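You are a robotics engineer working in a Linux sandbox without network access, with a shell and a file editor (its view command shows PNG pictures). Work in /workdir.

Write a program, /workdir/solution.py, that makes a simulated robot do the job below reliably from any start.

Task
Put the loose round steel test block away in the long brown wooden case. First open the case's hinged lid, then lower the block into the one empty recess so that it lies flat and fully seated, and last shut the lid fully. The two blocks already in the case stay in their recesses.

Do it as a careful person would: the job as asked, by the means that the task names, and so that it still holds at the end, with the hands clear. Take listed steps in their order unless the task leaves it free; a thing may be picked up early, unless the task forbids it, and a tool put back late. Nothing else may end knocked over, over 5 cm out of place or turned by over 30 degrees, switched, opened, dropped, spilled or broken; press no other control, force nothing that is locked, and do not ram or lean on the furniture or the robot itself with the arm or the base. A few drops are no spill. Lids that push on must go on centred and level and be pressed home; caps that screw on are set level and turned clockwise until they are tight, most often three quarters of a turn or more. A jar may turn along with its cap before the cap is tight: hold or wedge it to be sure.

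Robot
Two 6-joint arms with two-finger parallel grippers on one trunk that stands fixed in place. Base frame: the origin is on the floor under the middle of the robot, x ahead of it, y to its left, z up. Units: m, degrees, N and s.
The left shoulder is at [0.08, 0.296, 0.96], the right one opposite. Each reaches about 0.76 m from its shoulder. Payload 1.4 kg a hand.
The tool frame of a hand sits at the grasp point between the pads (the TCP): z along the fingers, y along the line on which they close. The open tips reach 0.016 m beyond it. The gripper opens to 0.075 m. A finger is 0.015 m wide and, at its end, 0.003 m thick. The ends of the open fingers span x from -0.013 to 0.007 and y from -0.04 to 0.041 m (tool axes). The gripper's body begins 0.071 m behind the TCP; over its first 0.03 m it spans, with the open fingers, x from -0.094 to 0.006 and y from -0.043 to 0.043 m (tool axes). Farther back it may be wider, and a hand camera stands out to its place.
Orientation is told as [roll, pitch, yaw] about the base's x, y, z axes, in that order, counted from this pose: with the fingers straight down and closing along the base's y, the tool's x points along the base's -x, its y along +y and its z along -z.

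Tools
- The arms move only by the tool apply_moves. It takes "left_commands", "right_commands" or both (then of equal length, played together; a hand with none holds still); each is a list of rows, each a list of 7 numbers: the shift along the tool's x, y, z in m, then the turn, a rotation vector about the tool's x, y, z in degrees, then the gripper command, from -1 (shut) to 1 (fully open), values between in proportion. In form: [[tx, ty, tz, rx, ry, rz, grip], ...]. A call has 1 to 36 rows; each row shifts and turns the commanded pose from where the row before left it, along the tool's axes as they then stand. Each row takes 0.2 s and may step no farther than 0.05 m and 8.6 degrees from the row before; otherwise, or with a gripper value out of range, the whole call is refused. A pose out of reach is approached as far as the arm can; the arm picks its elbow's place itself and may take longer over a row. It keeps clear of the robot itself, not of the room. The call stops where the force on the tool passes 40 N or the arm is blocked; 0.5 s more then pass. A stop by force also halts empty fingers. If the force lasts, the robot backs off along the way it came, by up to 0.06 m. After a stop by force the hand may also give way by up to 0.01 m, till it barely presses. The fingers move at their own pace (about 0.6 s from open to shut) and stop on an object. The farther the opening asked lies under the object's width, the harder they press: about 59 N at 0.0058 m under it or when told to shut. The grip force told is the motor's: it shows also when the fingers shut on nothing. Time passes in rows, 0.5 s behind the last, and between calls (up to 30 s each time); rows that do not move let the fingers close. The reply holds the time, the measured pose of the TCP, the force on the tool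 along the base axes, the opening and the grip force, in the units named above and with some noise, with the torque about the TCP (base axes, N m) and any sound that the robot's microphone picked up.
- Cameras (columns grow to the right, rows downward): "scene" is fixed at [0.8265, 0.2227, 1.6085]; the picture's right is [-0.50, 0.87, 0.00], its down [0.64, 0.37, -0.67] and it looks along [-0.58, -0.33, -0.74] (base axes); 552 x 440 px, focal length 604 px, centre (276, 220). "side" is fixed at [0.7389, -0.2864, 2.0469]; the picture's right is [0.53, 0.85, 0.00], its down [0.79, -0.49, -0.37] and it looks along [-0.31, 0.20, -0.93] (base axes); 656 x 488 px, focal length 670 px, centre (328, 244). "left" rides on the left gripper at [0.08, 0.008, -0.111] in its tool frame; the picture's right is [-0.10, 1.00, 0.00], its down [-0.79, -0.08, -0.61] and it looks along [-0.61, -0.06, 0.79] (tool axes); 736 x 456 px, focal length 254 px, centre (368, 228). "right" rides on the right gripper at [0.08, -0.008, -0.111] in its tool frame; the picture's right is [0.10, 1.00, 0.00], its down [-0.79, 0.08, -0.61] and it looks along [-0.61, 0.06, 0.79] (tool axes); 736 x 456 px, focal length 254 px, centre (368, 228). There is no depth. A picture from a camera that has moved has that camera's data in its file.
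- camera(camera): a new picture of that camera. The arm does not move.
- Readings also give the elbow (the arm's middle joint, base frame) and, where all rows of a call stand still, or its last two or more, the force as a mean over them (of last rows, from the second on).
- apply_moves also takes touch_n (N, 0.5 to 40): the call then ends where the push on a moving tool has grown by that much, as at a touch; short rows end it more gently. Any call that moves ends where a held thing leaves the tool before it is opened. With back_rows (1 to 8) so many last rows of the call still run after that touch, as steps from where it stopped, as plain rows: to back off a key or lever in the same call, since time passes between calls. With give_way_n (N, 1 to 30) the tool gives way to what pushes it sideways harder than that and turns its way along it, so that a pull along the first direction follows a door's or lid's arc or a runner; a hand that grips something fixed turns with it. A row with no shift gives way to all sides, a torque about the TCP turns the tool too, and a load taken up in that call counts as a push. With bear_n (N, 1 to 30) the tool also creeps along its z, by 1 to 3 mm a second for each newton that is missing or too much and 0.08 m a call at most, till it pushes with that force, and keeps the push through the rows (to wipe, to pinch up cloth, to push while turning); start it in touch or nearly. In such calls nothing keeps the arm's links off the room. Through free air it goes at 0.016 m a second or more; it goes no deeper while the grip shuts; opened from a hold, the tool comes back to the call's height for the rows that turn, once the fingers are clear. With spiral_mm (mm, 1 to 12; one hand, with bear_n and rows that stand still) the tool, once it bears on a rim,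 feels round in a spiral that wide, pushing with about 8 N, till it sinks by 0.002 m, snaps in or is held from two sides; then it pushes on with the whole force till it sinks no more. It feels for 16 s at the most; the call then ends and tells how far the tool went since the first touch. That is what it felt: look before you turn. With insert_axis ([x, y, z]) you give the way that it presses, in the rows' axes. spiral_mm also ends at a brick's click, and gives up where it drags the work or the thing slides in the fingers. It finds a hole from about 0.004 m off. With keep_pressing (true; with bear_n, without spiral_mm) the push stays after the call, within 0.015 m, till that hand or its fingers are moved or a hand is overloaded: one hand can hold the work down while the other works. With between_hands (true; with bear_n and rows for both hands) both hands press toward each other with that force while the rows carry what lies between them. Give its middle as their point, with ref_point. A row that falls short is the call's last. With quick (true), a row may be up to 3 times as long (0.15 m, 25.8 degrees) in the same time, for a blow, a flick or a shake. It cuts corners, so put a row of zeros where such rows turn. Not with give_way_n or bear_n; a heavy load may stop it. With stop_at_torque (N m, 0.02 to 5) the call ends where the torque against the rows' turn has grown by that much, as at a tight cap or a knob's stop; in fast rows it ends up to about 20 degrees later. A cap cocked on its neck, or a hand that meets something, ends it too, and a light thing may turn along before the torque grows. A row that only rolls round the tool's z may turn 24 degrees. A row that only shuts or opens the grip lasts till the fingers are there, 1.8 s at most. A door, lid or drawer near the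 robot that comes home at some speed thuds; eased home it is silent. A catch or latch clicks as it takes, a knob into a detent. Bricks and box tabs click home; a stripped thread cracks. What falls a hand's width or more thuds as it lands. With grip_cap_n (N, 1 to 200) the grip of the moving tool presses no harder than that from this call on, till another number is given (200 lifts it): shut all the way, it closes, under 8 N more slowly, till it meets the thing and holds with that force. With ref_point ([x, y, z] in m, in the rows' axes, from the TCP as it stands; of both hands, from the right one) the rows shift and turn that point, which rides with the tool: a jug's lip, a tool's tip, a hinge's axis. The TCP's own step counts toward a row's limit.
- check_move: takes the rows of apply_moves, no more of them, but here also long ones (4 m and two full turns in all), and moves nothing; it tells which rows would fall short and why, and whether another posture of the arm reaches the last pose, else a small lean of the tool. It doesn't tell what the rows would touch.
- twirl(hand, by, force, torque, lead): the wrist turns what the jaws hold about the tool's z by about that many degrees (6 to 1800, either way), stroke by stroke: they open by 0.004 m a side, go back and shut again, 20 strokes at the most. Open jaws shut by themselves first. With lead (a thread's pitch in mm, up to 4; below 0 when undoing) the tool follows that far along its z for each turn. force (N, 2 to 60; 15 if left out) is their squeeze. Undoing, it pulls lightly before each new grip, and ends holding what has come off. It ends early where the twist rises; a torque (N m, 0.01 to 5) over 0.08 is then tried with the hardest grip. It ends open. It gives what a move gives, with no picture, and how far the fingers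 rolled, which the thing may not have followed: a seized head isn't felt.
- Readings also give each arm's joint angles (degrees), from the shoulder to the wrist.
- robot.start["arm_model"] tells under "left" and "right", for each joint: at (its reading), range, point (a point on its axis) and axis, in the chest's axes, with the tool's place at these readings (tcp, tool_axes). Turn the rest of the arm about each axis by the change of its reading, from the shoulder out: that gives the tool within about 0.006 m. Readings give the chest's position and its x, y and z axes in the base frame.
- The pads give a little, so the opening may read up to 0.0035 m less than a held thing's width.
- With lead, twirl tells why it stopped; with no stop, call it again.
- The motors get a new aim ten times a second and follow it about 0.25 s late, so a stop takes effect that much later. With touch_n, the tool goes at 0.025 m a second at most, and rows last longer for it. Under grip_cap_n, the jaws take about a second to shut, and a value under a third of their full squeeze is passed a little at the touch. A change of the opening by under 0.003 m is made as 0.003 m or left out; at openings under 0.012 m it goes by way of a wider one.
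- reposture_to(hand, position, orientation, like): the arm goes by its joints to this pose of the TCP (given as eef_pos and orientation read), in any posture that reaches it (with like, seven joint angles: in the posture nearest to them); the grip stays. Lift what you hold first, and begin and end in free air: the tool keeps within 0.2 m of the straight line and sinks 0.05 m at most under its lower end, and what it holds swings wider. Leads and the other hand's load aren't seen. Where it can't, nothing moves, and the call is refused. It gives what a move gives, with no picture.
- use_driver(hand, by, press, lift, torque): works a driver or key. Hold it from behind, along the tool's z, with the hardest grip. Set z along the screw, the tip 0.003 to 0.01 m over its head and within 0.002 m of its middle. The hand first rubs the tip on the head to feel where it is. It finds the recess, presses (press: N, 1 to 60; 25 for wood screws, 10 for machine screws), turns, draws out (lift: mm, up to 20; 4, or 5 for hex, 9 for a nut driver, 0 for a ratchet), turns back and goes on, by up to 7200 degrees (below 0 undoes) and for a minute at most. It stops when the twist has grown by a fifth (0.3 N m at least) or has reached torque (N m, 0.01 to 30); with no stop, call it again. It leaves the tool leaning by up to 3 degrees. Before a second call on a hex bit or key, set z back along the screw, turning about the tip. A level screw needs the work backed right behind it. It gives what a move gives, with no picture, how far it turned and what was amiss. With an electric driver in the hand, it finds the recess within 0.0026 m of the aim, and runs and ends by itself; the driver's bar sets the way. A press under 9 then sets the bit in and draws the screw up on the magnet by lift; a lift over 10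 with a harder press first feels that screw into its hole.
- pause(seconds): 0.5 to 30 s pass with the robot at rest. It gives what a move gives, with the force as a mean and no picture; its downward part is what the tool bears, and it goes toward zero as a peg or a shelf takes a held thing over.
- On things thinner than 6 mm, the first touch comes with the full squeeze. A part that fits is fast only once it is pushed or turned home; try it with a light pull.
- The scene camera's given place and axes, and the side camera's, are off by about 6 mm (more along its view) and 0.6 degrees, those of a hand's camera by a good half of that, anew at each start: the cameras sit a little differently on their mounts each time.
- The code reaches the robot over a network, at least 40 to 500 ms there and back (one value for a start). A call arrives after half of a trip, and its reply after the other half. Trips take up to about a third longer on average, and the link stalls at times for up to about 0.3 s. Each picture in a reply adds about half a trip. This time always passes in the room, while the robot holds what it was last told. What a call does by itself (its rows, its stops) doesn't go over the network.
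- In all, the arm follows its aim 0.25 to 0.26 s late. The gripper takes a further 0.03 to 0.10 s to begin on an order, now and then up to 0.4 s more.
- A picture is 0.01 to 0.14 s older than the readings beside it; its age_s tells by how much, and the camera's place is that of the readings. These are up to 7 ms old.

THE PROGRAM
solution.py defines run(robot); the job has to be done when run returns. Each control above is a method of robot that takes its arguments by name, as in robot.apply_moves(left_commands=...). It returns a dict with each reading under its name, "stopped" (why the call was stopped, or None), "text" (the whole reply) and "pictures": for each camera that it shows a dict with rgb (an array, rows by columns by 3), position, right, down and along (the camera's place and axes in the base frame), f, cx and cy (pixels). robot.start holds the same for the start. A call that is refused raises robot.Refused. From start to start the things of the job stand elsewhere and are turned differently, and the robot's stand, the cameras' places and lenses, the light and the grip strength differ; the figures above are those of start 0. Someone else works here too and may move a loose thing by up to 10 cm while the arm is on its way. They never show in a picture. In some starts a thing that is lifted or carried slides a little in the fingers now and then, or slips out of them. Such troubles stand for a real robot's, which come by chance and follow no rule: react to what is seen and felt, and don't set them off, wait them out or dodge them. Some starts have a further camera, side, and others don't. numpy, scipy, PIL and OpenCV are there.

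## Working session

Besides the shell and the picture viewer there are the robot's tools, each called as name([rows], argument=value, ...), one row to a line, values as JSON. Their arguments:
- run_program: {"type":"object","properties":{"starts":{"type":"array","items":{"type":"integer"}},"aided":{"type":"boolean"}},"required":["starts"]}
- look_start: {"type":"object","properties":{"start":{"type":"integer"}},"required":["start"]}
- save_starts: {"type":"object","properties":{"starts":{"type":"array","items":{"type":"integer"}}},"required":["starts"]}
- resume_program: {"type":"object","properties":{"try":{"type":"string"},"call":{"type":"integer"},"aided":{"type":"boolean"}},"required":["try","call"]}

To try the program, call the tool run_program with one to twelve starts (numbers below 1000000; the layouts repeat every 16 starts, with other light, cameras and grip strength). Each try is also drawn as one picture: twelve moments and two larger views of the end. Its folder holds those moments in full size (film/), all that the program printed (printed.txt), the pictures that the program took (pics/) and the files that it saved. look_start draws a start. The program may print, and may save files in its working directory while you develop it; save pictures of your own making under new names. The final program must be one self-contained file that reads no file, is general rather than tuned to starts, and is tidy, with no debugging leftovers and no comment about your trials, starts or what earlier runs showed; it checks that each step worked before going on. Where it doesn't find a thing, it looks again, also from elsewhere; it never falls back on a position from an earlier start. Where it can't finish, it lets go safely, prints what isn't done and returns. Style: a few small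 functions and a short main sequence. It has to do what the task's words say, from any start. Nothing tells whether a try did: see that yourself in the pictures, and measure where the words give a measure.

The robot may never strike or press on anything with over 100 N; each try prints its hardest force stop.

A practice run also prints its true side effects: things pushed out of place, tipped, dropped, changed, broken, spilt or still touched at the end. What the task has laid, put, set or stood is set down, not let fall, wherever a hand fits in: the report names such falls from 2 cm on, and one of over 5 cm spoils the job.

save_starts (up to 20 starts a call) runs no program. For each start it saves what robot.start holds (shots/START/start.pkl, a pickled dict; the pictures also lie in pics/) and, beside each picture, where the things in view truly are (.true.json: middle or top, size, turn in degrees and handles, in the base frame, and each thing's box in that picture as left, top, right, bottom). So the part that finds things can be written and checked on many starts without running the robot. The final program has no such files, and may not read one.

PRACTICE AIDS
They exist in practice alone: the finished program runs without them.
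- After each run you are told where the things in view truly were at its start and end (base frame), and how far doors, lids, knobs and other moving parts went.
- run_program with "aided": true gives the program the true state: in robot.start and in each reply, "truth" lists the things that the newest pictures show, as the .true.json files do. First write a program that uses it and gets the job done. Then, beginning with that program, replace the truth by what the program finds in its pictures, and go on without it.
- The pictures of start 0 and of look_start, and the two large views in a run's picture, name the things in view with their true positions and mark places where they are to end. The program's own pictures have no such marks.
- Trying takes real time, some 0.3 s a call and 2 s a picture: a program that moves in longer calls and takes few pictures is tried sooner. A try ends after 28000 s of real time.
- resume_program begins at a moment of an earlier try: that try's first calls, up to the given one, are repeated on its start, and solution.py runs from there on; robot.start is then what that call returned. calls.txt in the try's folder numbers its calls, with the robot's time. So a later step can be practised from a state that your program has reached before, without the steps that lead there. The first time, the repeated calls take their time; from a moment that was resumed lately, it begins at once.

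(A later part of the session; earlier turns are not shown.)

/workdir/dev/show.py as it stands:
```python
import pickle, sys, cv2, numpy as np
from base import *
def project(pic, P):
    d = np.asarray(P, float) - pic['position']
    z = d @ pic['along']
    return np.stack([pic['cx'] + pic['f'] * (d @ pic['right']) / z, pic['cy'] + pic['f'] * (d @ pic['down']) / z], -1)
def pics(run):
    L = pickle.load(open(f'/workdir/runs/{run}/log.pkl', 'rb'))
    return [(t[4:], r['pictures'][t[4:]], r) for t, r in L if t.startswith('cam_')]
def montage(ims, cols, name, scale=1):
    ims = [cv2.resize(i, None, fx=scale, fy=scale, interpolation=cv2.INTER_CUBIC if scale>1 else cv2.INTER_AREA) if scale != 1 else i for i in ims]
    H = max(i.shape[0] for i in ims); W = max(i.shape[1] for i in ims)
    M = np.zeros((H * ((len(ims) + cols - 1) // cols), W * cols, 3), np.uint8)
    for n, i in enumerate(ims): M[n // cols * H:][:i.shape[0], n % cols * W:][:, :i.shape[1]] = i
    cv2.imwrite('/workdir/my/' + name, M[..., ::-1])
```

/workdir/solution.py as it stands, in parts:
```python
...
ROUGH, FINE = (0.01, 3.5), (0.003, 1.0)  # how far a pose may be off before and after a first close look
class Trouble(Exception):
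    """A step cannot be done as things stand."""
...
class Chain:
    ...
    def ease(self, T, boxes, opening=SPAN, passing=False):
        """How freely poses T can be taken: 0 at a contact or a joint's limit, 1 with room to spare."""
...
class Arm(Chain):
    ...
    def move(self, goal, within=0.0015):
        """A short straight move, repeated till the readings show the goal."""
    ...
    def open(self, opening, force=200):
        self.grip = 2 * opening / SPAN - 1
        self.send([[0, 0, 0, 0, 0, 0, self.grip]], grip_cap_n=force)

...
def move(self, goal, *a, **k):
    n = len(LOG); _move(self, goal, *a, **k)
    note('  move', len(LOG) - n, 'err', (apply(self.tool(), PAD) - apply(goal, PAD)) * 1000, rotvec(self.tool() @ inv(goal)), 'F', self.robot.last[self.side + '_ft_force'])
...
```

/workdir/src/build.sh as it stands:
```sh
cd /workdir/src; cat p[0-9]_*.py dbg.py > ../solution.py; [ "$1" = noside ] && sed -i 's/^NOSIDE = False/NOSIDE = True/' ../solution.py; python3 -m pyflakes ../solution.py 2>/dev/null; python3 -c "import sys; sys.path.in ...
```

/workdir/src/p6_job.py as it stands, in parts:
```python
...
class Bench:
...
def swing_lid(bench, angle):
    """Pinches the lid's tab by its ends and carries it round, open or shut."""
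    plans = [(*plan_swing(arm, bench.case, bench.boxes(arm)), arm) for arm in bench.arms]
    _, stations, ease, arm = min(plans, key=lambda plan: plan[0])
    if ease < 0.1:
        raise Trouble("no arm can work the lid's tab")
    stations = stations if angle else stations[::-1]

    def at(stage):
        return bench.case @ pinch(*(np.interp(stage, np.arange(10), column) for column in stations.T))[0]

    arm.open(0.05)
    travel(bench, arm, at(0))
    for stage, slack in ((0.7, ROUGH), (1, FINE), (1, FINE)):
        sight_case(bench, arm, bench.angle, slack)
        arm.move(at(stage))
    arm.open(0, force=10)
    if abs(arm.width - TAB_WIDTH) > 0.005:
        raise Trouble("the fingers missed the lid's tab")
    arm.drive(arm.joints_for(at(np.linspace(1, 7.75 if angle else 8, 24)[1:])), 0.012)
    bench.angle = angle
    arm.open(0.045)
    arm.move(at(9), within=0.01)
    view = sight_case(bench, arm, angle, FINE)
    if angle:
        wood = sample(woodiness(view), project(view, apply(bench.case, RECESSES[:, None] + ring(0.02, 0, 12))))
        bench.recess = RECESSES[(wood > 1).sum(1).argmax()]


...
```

```bash
cd /workdir/src; cat rep.py x_swing.py common.py t_sw.py t_track.py; cat o1.txt o2.txt; ls /workdir /workdir/runs 2>/dev/null | head -60
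```

```text
import sys,glob,pickle,cv2,numpy as np
from collections import namedtuple
sys.path.insert(0,'/workdir/dev')
from show import montage
View = namedtuple('View', 'rgb pose focal centre')
class U(pickle.Unpickler):
    def find_class(s,m,n): return View if n=='View' else super().find_class(m,n)
def log(run):
    run=sorted(glob.glob(f'/workdir/runs/*{run}'))[-1]
    return U(open(run+'/log.pkl','rb')).load()
if __name__=='__main__':
  np.set_printoptions(suppress=True,precision=1,linewidth=200)
  L=log(sys.argv[1]); ims=[]; n=0; quiet='q' in sys.argv[2:]
  for k,r in L:
    if k=='note' and not (quiet and r.startswith('  move')): print(r)
    elif k.startswith('cam_'): ims.append(r['pictures'][k[4:]]['rgb'].copy()); cv2.putText(ims[-1],str(len(ims)-1),(5,30),0,1,(255,255,0),2)
    elif k=='fit' and ims and r['slack']!=(0.005,0.3):
        print(f" fit#{len(ims)-1} {r['kind']} {r['share']:.2f} n{r['n']}",r['d'],r['r'])
        for p in r['px']:
            if np.abs(p).max()<5000: cv2.circle(ims[-1],tuple(np.int32(p+.5)),1,(255,0,0) if r['kind']=='case' else (0,0,255),-1)
  sel=[int(a) for a in sys.argv[2:] if a.isdigit()]
  montage([ims[i] for i in sel] if sel else ims,min(len(sel),3) if sel else 5,'rep.png',(1 if len(sel)<7 else .66) if sel else 0.5)


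def run(robot):
    bench = Bench(robot)
    for arm in bench.arms:
        draw_in(arm)
    survey(bench)
    plans = [(*plan_swing(arm, bench.case, bench.boxes(arm)), arm) for arm in bench.arms]
    _, planned, ease, arm = min(plans, key=lambda plan: plan[0])
    print(arm.side, planned[0, 2], planned[:, 3], planned[:, 4], round(ease, 2))
    def see(correct=True):
        r = robot.camera(camera=arm.side)
        ang = [o['now'] for o in r['truth'] if o['name'] == 'block case lid'][0]
        view = view_of(r['pictures'][arm.side])._replace(pose=arm.tool() @ frame(at=-np.median(arm.lens_errors, 0)) @ arm.lens)
        T, q = fit(view, woodiness(view), lambda *args: case_outline(*args, ang), bench.case, (0.007, 2.5), arm.screens())
        p = (apply(inv(T @ lid_frame(ang)), apply(arm.tool(), [0, 0, 0.015])) - TAB) * 1000
        if correct: arm.correct(bench.case, T)
        return f'{ang:.0f}:({p[1]:.1f},{p[2]:.1f}) q{q:.2f}'
    arm.open(0.05)
    first = True
    for force in (14, 14):
        for angle in (OPEN, 0):
            stations = planned if angle else planned[::-1]
            def at(stage):
                return bench.case @ pinch(*(np.interp(stage, np.arange(10), column) for column in stations.T))[0]
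            if first: travel(bench, arm, at(0)); first = False
            out = []
            try:
                for s in (0.7, 1, 1):
                    see(); arm.move(at(s))
                arm.open(0, force=force); out += [see(False), arm.width]
                arm.drive(arm.joints_for(at(np.linspace(1, 7.65 if angle else 8, 24)[1:])), 0.012)
                out.append(see(False))
            except Trouble as t: out.append(str(t)[20:75])
            print(force, *out)
            arm.open(0.05); arm.move(at(9), 0.01)
import sys, time, glob, pickle; sys.path.insert(0,'/workdir/dev')
for f in sorted(glob.glob('/workdir/src/p[0-9]_*.py')): exec(compile(open(f).read(), f, 'exec'))
from lay import load
from show import montage, pics
np.set_printoptions(suppress=True, linewidth=250, precision=1)
def truth(s):
    d,T=load(s); c=T['test block case']; case=on_bench(*c['centre'][:2],c['yaw']); b=np.r_[T['middle range test block']['centre'][:2],0.8]
    T0=load(s%16)[1]
    tester=on_bench(*T0['load lever']['pivot'][:2],0,0) if 'load lever' in T0 else on_bench(0.825,0.195,-45,0)
    return d,case,b,tester
def diff(A,B):
    return np.r_[(A[:2,3]-B[:2,3])*1000, rotvec(A@inv(B))[2]]
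def readpose(r,side): return frame(turn(*r[side+'_orientation'])@DOWN, np.array(r[side+'_eef_pos']))
def overlay(view,shape,T,screens=(),k=2,col=(255,0,0),im=None):
    if im is None: im=cv2.resize(np.uint8(view.rgb),None,fx=k,fy=k,interpolation=cv2.INTER_CUBIC)
    E=shape(apply(inv(T),view.pose[:3,3]),[apply(inv(T),p) for p in screens])
    for p in (project(view,apply(T,E[:,0]))+0.5)*k:
        if np.abs(p).max()<5000: cv2.circle(im,tuple(np.int32(p)),1,col,-1)
    return im
exec(open('t_plan.py').read().split('for s in range')[0])
for s in map(int,sys.argv[1:]):
    d,case,b,tester=truth(s); t=time.time(); r=R(); r.start=d
    W=B(); W.case,W.tester=case,tester; W.arms=[Arm(r,x) for x in ('right','left')]
    (c,st,e),arm=min(((plan_swing(a,case,W.boxes(a)),a) for a in W.arms),key=lambda p:p[0][0])
    f=lambda v:' '.join(str(int(round(x))) for x in v)
    print(s,arm.side[0],round(c,2),int(st[0,2]),'|',f(st[:,3]),'|',f(st[:,4]) if st[:,4].any() else '','|',f(e*10),round(time.time()-t))
exec(open('common.py').read())
from rep import log
L=log(sys.argv[1]); side=sys.argv[2]; st=L[0][1]; ch=Chain(st,side)
aim=readpose(st,side); prev=None
np.set_printoptions(precision=2)
for k,r in L:
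    if k!='apply_moves' or side+'_commands' not in r['args']: continue
    for row in r['args'][side+'_commands']: aim=aim@frame(spin(row[3:6]),np.array(row[:3]))
    rd=readpose(r,side)
    if r['stopped']: aim=rd
    q=ch.joints(rd)
    print(r['time'],len(r['args'][side+'_commands']),'dq',q-(prev if prev is not None else q),'lag',ch.joints(aim)-q, np.round(r[side+'_ft_force']))
    prev=q
print(q)
0 r 0.07 0 | 50 50 50 45 40 35 35 35 35 35 35 35 35 35 35 35 |  | 20 20 16 20 20 20 20 20 20 20 20 20 20 20 20 20 2
1 r 0.3 0 | 45 45 45 45 45 45 45 45 45 50 55 55 55 55 60 65 |  | 20 20 15 20 20 20 20 20 20 20 20 20 17 14 18 19 2
2 r 1.17 180 | -30 -25 -20 -20 -20 -20 -15 -15 -15 -15 -15 -15 -15 -15 -15 -15 |  | 18 17 10 14 15 16 12 14 16 18 20 20 20 20 20 20 2
3 l 0.17 0 | 45 45 45 45 45 45 45 45 45 45 45 45 45 50 55 60 |  | 20 20 15 20 20 20 20 20 20 20 20 18 15 17 20 20 2
4 l 0.19 0 | 45 45 45 45 45 45 45 45 45 45 50 50 50 50 55 60 |  | 20 20 15 20 20 20 20 20 20 20 20 19 17 15 19 19 1
5 l 2.78 0 | 20 25 40 25 30 35 40 45 55 60 65 65 65 70 75 80 | 24 24 18 12 6 0 0 0 0 0 0 0 0 0 -6 -6 | 9 11 10 6 4 3 6 8 13 15 13 12 9 9 14 16 1
6 r 0.47 0 | 45 45 45 45 45 50 50 55 60 60 60 60 60 60 70 75 |  | 20 20 15 20 20 20 20 20 20 20 19 16 14 11 19 19 1
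7 r 0.09 0 | 45 45 45 45 45 45 45 45 45 45 45 45 40 35 35 35 |  | 20 20 15 20 20 20 20 20 20 20 20 20 20 20 20 20 2
8 r 0.32 0 | 45 45 45 45 45 45 45 45 50 50 55 55 55 55 60 65 |  | 20 20 15 20 20 20 20 20 20 20 20 18 15 12 17 18 2
9 r 0.26 180 | 30 30 30 35 35 35 35 35 35 35 35 35 35 35 40 45 |  | 16 18 15 19 18 18 17 17 17 17 17 16 16 16 17 15 2
10 r 3.21 0 | 15 15 20 15 15 15 10 0 -10 -20 -30 -40 -50 -65 -70 -75 | -24 -18 -12 -12 -12 -18 -18 -18 -18 -18 -18 -24 -24 -24 -24 -24 | 18 16 10 11 9 11 11 11 11 11 9 9 9 6 9 7 2
11 l 0.26 0 | 45 45 45 45 45 45 45 45 45 50 50 50 50 50 60 65 |  | 20 20 15 20 20 20 20 20 20 20 20 17 13 10 19 20 2
12 r 0.24 0 | 45 45 45 45 45 45 45 45 45 50 50 50 50 50 55 60 |  | 20 20 15 20 20 20 20 20 20 20 20 18 14 11 16 17 2
13 r 0.23 0 | 45 45 45 45 45 45 50 50 50 50 50 50 50 50 60 65 |  | 20 20 15 20 20 20 20 20 19 18 17 16 15 14 19 18 2
14 l 0.55 0 | 55 50 45 50 55 60 65 65 65 65 65 60 60 55 65 70 | 0 0 0 0 0 0 0 0 0 0 0 0 0 -6 -6 -6 | 18 17 15 17 18 19 19 20 19 18 17 13 11 11 18 18 2
15 r 0.54 0 | 45 45 45 45 45 45 50 55 55 60 60 60 60 65 70 75 |  | 20 20 15 20 20 20 20 20 20 20 18 15 12 12 17 18 2
/workdir:
dev
my
pics
runs
shots
solution.py
src
start0

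/workdir/runs:
002_start1
003_start7
004_start7
005_start7
006_start2
007_start7
008_start1
008_start8
011_start11
011_start3
012_start1
013_start1
014_start1
015_start1
016_start1
016_start10
016_start2
016_start5
```

View /workdir/start0/pics/000_scene.png

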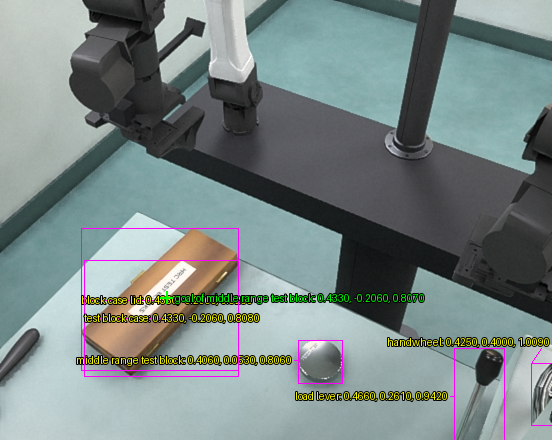

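```bash
cd /workdir/src; python3 - <<'E'
s=open('p6_job.py').read()
s=s.replace("if ease < 0.1:\n        raise Trouble(\"no arm","if ease.min() < 0.1:\n        raise Trouble(\"no arm")
s=s.replace("np.arange(10), column","np.arange(len(column)), column")
s=s.replace("((0.7, ROUGH), (1, FINE), (1, FINE))","((1, ROUGH), (2, FINE), (2, FINE))")
s=s.replace("arm.move(at(stage))\n","arm.move(at(stage), within=0.001)\n")
s=s.replace("force=10","force=14")
s=s.replace("np.linspace(1, 7.75 if angle else 8, 24)","np.linspace(2, 12.5 if angle else 13, 24)")
s=s.replace("arm.move(at(9), within=0.01)","arm.move(at(14), within=0.01)\n    arm.move(at(15), within=0.01)")
open('p6_job.py','w').write(s)
E
sh build.sh; wc ../solution.py
```

```text
  788  4684 37713 ../solution.py
```

run_program(starts=[1,7])

```text
start 1: the program ran to its end; ended at 136 s after 66 calls; force stops 0; side effects: none; picture: runs/017_start1/film.png
truly, at the start (base frame, m): block case lid middle [0.569, -0.037, 0.828], turned to -0.0 degrees (shut 0.0, open 105.0); middle range test block middle [0.352, 0.025, 0.806], turned 111.0 degrees; block case top [0.569, -0.037, 0.807], turned -79.0 degrees; load lever middle [0.466, 0.261, 0.942], turned to -0.0 degrees (shut 0.0, open 60.0); handwheel middle [0.425, 0.4, 1.009], turned to -0.0 degrees (shut -1350.0, open 1560.0); anvil middle [0.428, 0.4, 1.129], slid to -0.0 (shut -0.03, open 0.035); test block case middle [0.569, -0.037, 0.808], turned -79.0 degrees; magnifying glass middle [0.63, -0.27, 0.809], turned 5.0 degrees
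truly, at the end (base frame, m): block case lid middle [0.569, -0.037, 0.828], turned to -0.0 degrees (shut 0.0, open 105.0); middle range test block middle [0.572, -0.037, 0.813], turned 61.0 degrees; block case top [0.569, -0.037, 0.807], turned -79.0 degrees; handwheel middle [0.425, 0.4, 1.009], turned to -0.0 degrees (shut -1350.0, open 1560.0); load lever middle [0.466, 0.261, 0.942], turned to -0.0 degrees (shut 0.0, open 60.0); anvil middle [0.428, 0.4, 1.129], slid to -0.0 (shut -0.03, open 0.035)
truly, parts that move: block case lid turns from 0 (shut) to 105 (open) degrees: -0 at the start, -0 to 105 on the way, -0 at the end; load lever turns from 0 (shut) to 60 (open) degrees: -0 at the start, -0 to -0 on the way, -0 at the end; handwheel turns from -1350 (shut) to 1560 (open) degrees: -0 at the start, -0 to -0 on the way, -0 at the end; anvil slides from -30 (shut) to 35 (open) mm: -0 at the start, -0 to -0 on the way, -0 at the end
t 136.0

start 7: the program crashed; ended at 59 s after 38 calls; force stops 0; side effects: none; picture: runs/017_start7/film.png
truly, at the start (base frame, m): block case lid middle [0.422, -0.196, 0.828], turned to -0.0 degrees (shut 0.0, open 105.0); middle range test block middle [0.409, -0.025, 0.806], turned -176.0 degrees; block case top [0.422, -0.196, 0.807], turned -4.0 degrees; handwheel middle [0.425, 0.35, 1.009], turned to -0.0 degrees (shut -1350.0, open 1560.0); anvil middle [0.428, 0.35, 1.129], slid to -0.0 (shut -0.03, open 0.035); test block case middle [0.422, -0.196, 0.808], turned -4.0 degrees; load lever middle [0.466, 0.211, 0.942], turned to -0.0 degrees (shut 0.0, open 60.0); waste beaker middle [0.485, 0.654, 0.831], turned -140.0 degrees; hardness tester power switch middle [0.328,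 0.293, 1.371], turned to 10.0 degrees (shut -10.0, open 10.0); water beaker middle [0.491, 0.716, 0.831], turned -138.0 degrees; bottle cap middle [0.497, 0.77, 0.888], turned -98.0 degrees; chrome electrolyte bottle middle [0.497, 0.77, 0.847], turned -98.0 degrees
truly, at the end (base frame, m): block case lid middle [0.427, -0.122, 0.861], turned to 105.0 degrees (shut 0.0, open 105.0); middle range test block middle [0.389, 0.031, 0.806], turned 179.0 degrees; block case top [0.423, -0.196, 0.807], turned -4.0 degrees; test block case middle [0.423, -0.196, 0.808], turned -4.0 degrees; low range test block middle [0.348, -0.191, 0.813], turned -4.0 degrees; high range test block middle [0.497, -0.201, 0.813], turned -4.0 degrees; handwheel middle [0.425, 0.35, 1.009], turned to -0.0 degrees (shut -1350.0, open 1560.0); load lever middle [0.466, 0.211, 0.942], turned to -0.0 degrees (shut 0.0, open 60.0); anvil middle [0.428, 0.35, 1.129], slid to -0.0 (shut -0.03, open 0.035); hardness tester power switch middle [0.328, 0.293, 1.371], turned to 10.0 degrees (shut -10.0, open 10.0); magnifying glass middle [0.67, -0.357, 0.809], turned 5.0 degrees
truly, parts that move: block case lid turns from 0 (shut) to 105 (open) degrees: -0 at the start, -0 to 105 on the way, 105 at the end; handwheel turns from -1350 (shut) to 1560 (open) degrees: -0 at the start, -0 to -0 on the way, -0 at the end; anvil slides from -30 (shut) to 35 (open) mm: -0 at the start, -0 to -0 on the way, -0 at the end; load lever turns from 0 (shut) to 60 (open) degrees: -0 at the start, -0 to -0 on the way, -0 at the end; hardness tester power switch turns from -10 (shut) to 10 (open) degrees: 10 at the start, 10 to 10 on the way, 10 at the end
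t 58.5
Traceback (most recent call last):
  File "solution.py", line 786, in run
    try: _run(spy)
         ~~~~^^^^^
  File "solution.py", line 729, in run
    seat_block(bench)
    ~~~~~~~~~~^^^^^^^
  File "solution.py", line 711, in seat_block
    held = pick_up(bench, arm, grasp)
  File "solution.py", line 687, in pick_up
    arm.correct(bench.block, block_in(arm.look(), arm, bench.block, slack))
                             ~~~~~~~~^^^^^^^^^^^^^^^^^^^^^^^^^^^^^^^^^^^^^
  File "solution.py", line 648, in block_in
    raise Trouble('the block does not show as expected')
<run_path>.Trouble: the block does not show as expected
```

```bash
cd /workdir/src; python3 rep.py 017_start1
```

```text
find_tester [486.7 294.    0.2] 0.66
find_case [563.3 -27.5 -79.5] 0.0 0.95
find_block [345.6  38.5   0. ] 0.86
  grip 0.0499 0.1
plan_route right [0.9 0.8 0.8]
 fit#4 case 1.00 n297 [ 4.5 -3.1  8.3] [ 0.2 -3.2  1. ]
  move 2 err [-0.3  0.5 -0.3] [ 0.1 -0.1  0.1] F [0.1, -1.0, 3.1]
 fit#5 case 0.91 n256 [ 0.5 -0.5  0.4] [ 0.  -0.3 -0.1]
  move 1 err [-0.3 -0.5  0.2] [0.1 0.3 0.1] F [-4.9, -2.7, 0.2]
 fit#6 case 0.96 n201 [ 1.  -1.3  0.5] [-0.1  0.1 -0.2]
  move 1 err [ 0.1  0.6 -0.4] [ 0.  -0.1  0.1] F [-4.0, -1.6, 1.3]
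  grip 0.0298 16.4
  grip 0.0448 0.0
  move 1 err [ 0.6 -0.1 -3.3] [-0.1  0.7 -0.1] F [9.2, 5.3, -0.2]
  move 1 err [ 0.7 -1.  -0.9] [-0.1 -0.5 -0. ] F [3.4, 2.3, -1.3]
 fit#7 case 0.68 n553 [0.1 0.8 5.1] [0.  0.  0.2]
  grip 0.0749 0.1
plan_route right [1.1 0.9 1.3]
 fit#8 block 0.91 n160 [-2.1  1.5 -3.9] [1.5 0.  0.2]
  move 2 err [-0.1  1.   0.3] [ 0.1 -0.2  0.5] F [3.0, 4.6, -3.2]
 fit#9 block 0.87 n175 [ 0.2 -1.  -0.1] [-0.1  0.3 -0. ]
  move 3 err [ 0.1 -0.3 -1.4] [-0.1  0.2  0.1] F [-2.6, -1.0, 2.9]
  grip 0.063 53.6
  move 2 err [-0.8  1.1  0.9] [ 0.3 -0.2  0. ] F [0.9, 0.3, -5.0]
plan_route right [1.4 1.  1. ]
 fit#10 case 0.78 n430 [ 0.5  0.7 -0.7] [-1.6 -0.4 -0.2]
 fit#10 block 0.79 n136 [ 0.1 -0.4  1.4] [0.1 0.3 0. ]
  move 4 err [-0.3  0.7  1.9] [0.  0.1 0. ] F [1.4, 0.4, -6.3]
 fit#11 case 0.69 n404 [0.2 1.5 1.9] [0.1 0.2 0.2]
 fit#11 block 0.62 n136 [-0.7  0.4  0.2] [0.3 0.3 0. ]
  move 3 err [ 0.2  1.3 -0.1] [ 0.   0.1 -0. ] F [-5.4, -5.2, -2.8]
  move 1 err [ 1.4 -0.9  1.9] [-0.1 -0.2 -0.2] F [-0.8, -0.5, -1.3]
  grip 0.071 0.1
  move 2 err [0.7 1.9 4. ] [ 0.2 -0.2 -0.1] F [-1.5, -0.7, 0.5]
 fit#12 case 0.77 n439 [-1.6  0.4 -2.4] [ 0.1 -0.1  0.2]
 fit#12 block 0.73 n164 [2.3 0.6 0.8] [-0.1 -0.3  0. ]
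  grip 0.0499 0.1
plan_route right [0.9 0.9 1.3]
 fit#13 case 0.68 n544 [ 3.8 -2.3  4.1] [-0.2  0.5 -0.8]
  move 1 err [-0.  -0.1 -0.1] [ 0.2 -0.1  0.5] F [-4.5, -1.6, -0.4]
 fit#14 case 0.84 n586 [0.1 0.3 0.2] [-0.2  0.1  0.1]
  move 1 err [0.  0.6 0.1] [-0.   0.2 -0.1] F [-8.3, -4.9, -1.8]
 fit#15 case 0.90 n613 [-1.5 -1.5 -0.4] [ 0.1 -0.1 -0. ]
  move 1 err [0.7 0.5 0. ] [-0.1  0.  -0.2] F [10.4, 6.0, 1.7]
  grip 0.0298 16.5
   !! 125.0 None ['heard: thud']
  grip 0.0448 0.2
  move 1 err [ 0.2 -2.2  1.2] [-0.4  0.2 -0.1] F [5.2, 3.7, -1.4]
  move 1 err [-0.3  0.2 -2.2] [-0.1  0.1  0.1] F [-1.6, -1.9, -3.1]
 fit#16 case 0.95 n305 [-1.4  1.4 -2.6] [ 0.5 -0.2  0.7]
plan_route right [0.8 0.8 0.9]
```

View /workdir/my/rep.png

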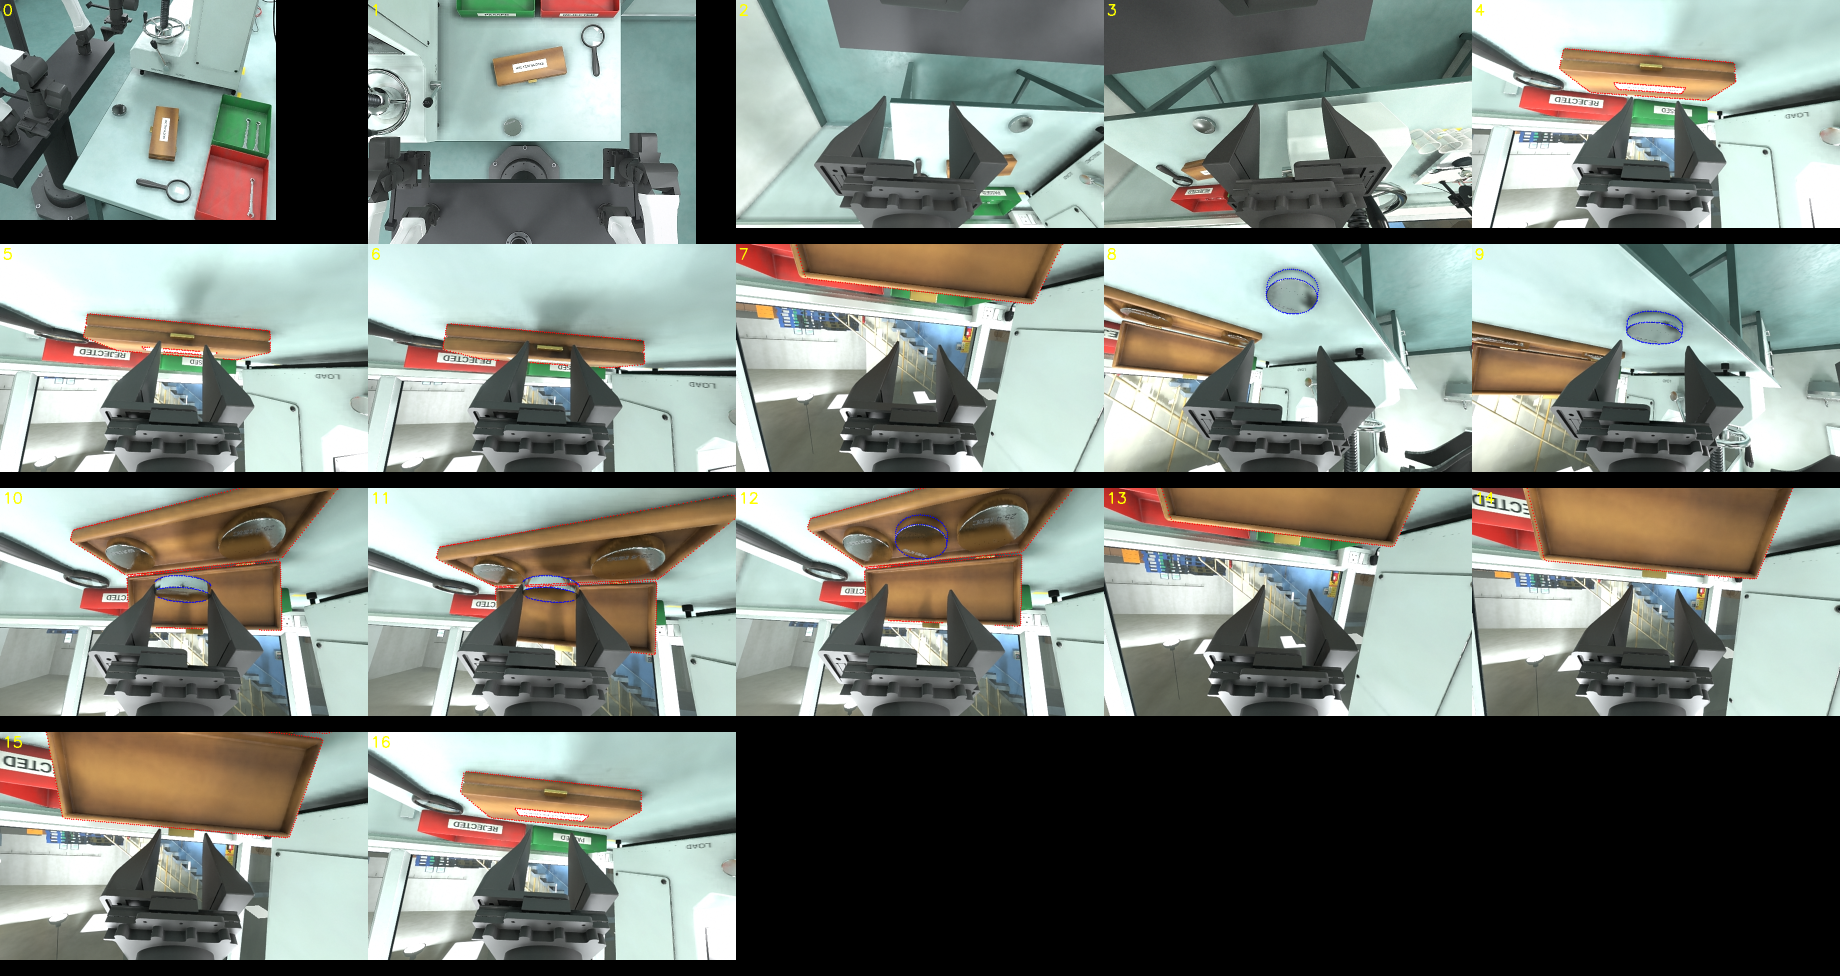

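```bash
cd /workdir/src; python3 rep.py 017_start7 q; cat ../runs/017_start7/calls.txt | cut -c1-100 | tail -22
```

```text
find_tester [492.7 226.3  -1.2] 0.61
find_case [ 420.8 -197.5   -3.5] 0.0 0.94
find_block [408.3 -24.3   0. ] 0.92
  grip 0.0499 0.0
plan_route right [0.8 0.8 0.8]
 fit#4 case 0.92 n309 [-1.4 -3.7  1. ] [ 0.7  1.7 -3.1]
 fit#5 case 0.83 n260 [-0.9  2.3 -0.7] [0.1 0.1 0.2]
 fit#6 case 0.73 n201 [0.6 0.9 0.3] [-0.  -0.1  0.2]
  grip 0.0296 14.3
  grip 0.0447 0.1
 fit#7 case 0.83 n436 [1.3 3.7 3.7] [ 0.9 -0.6 -0.5]
  grip 0.0746 0.1
plan_route right [1.3 0.5 0.5]
 fit#8 block 0.88 n165 [1.1 7.7 2.3] [ 3.  -1.6 -0.1]
 fit#9 block 0.03 n176 [-0.4  0.2 -0.6] [-0.  0. -0.]
17 26.8 s apply_moves
18 27.8 s apply_moves
19 28.8 s apply_moves
20 28.9 s camera
21 30.1 s apply_moves
22 31.0 s apply_moves
23 32.0 s apply_moves
24 33.0 s apply_moves
25 35.1 s apply_moves
26 41.1 s apply_moves
27 42.1 s apply_moves
28 42.9 s apply_moves
29 44.8 s apply_moves
30 44.9 s camera
31 46.3 s apply_moves
32 53.1 s apply_moves
33 53.2 s camera
34 55.4 s apply_moves
35 56.5 s apply_moves
36 57.5 s apply_moves
37 58.5 s apply_moves
38 58.5 s camera
```

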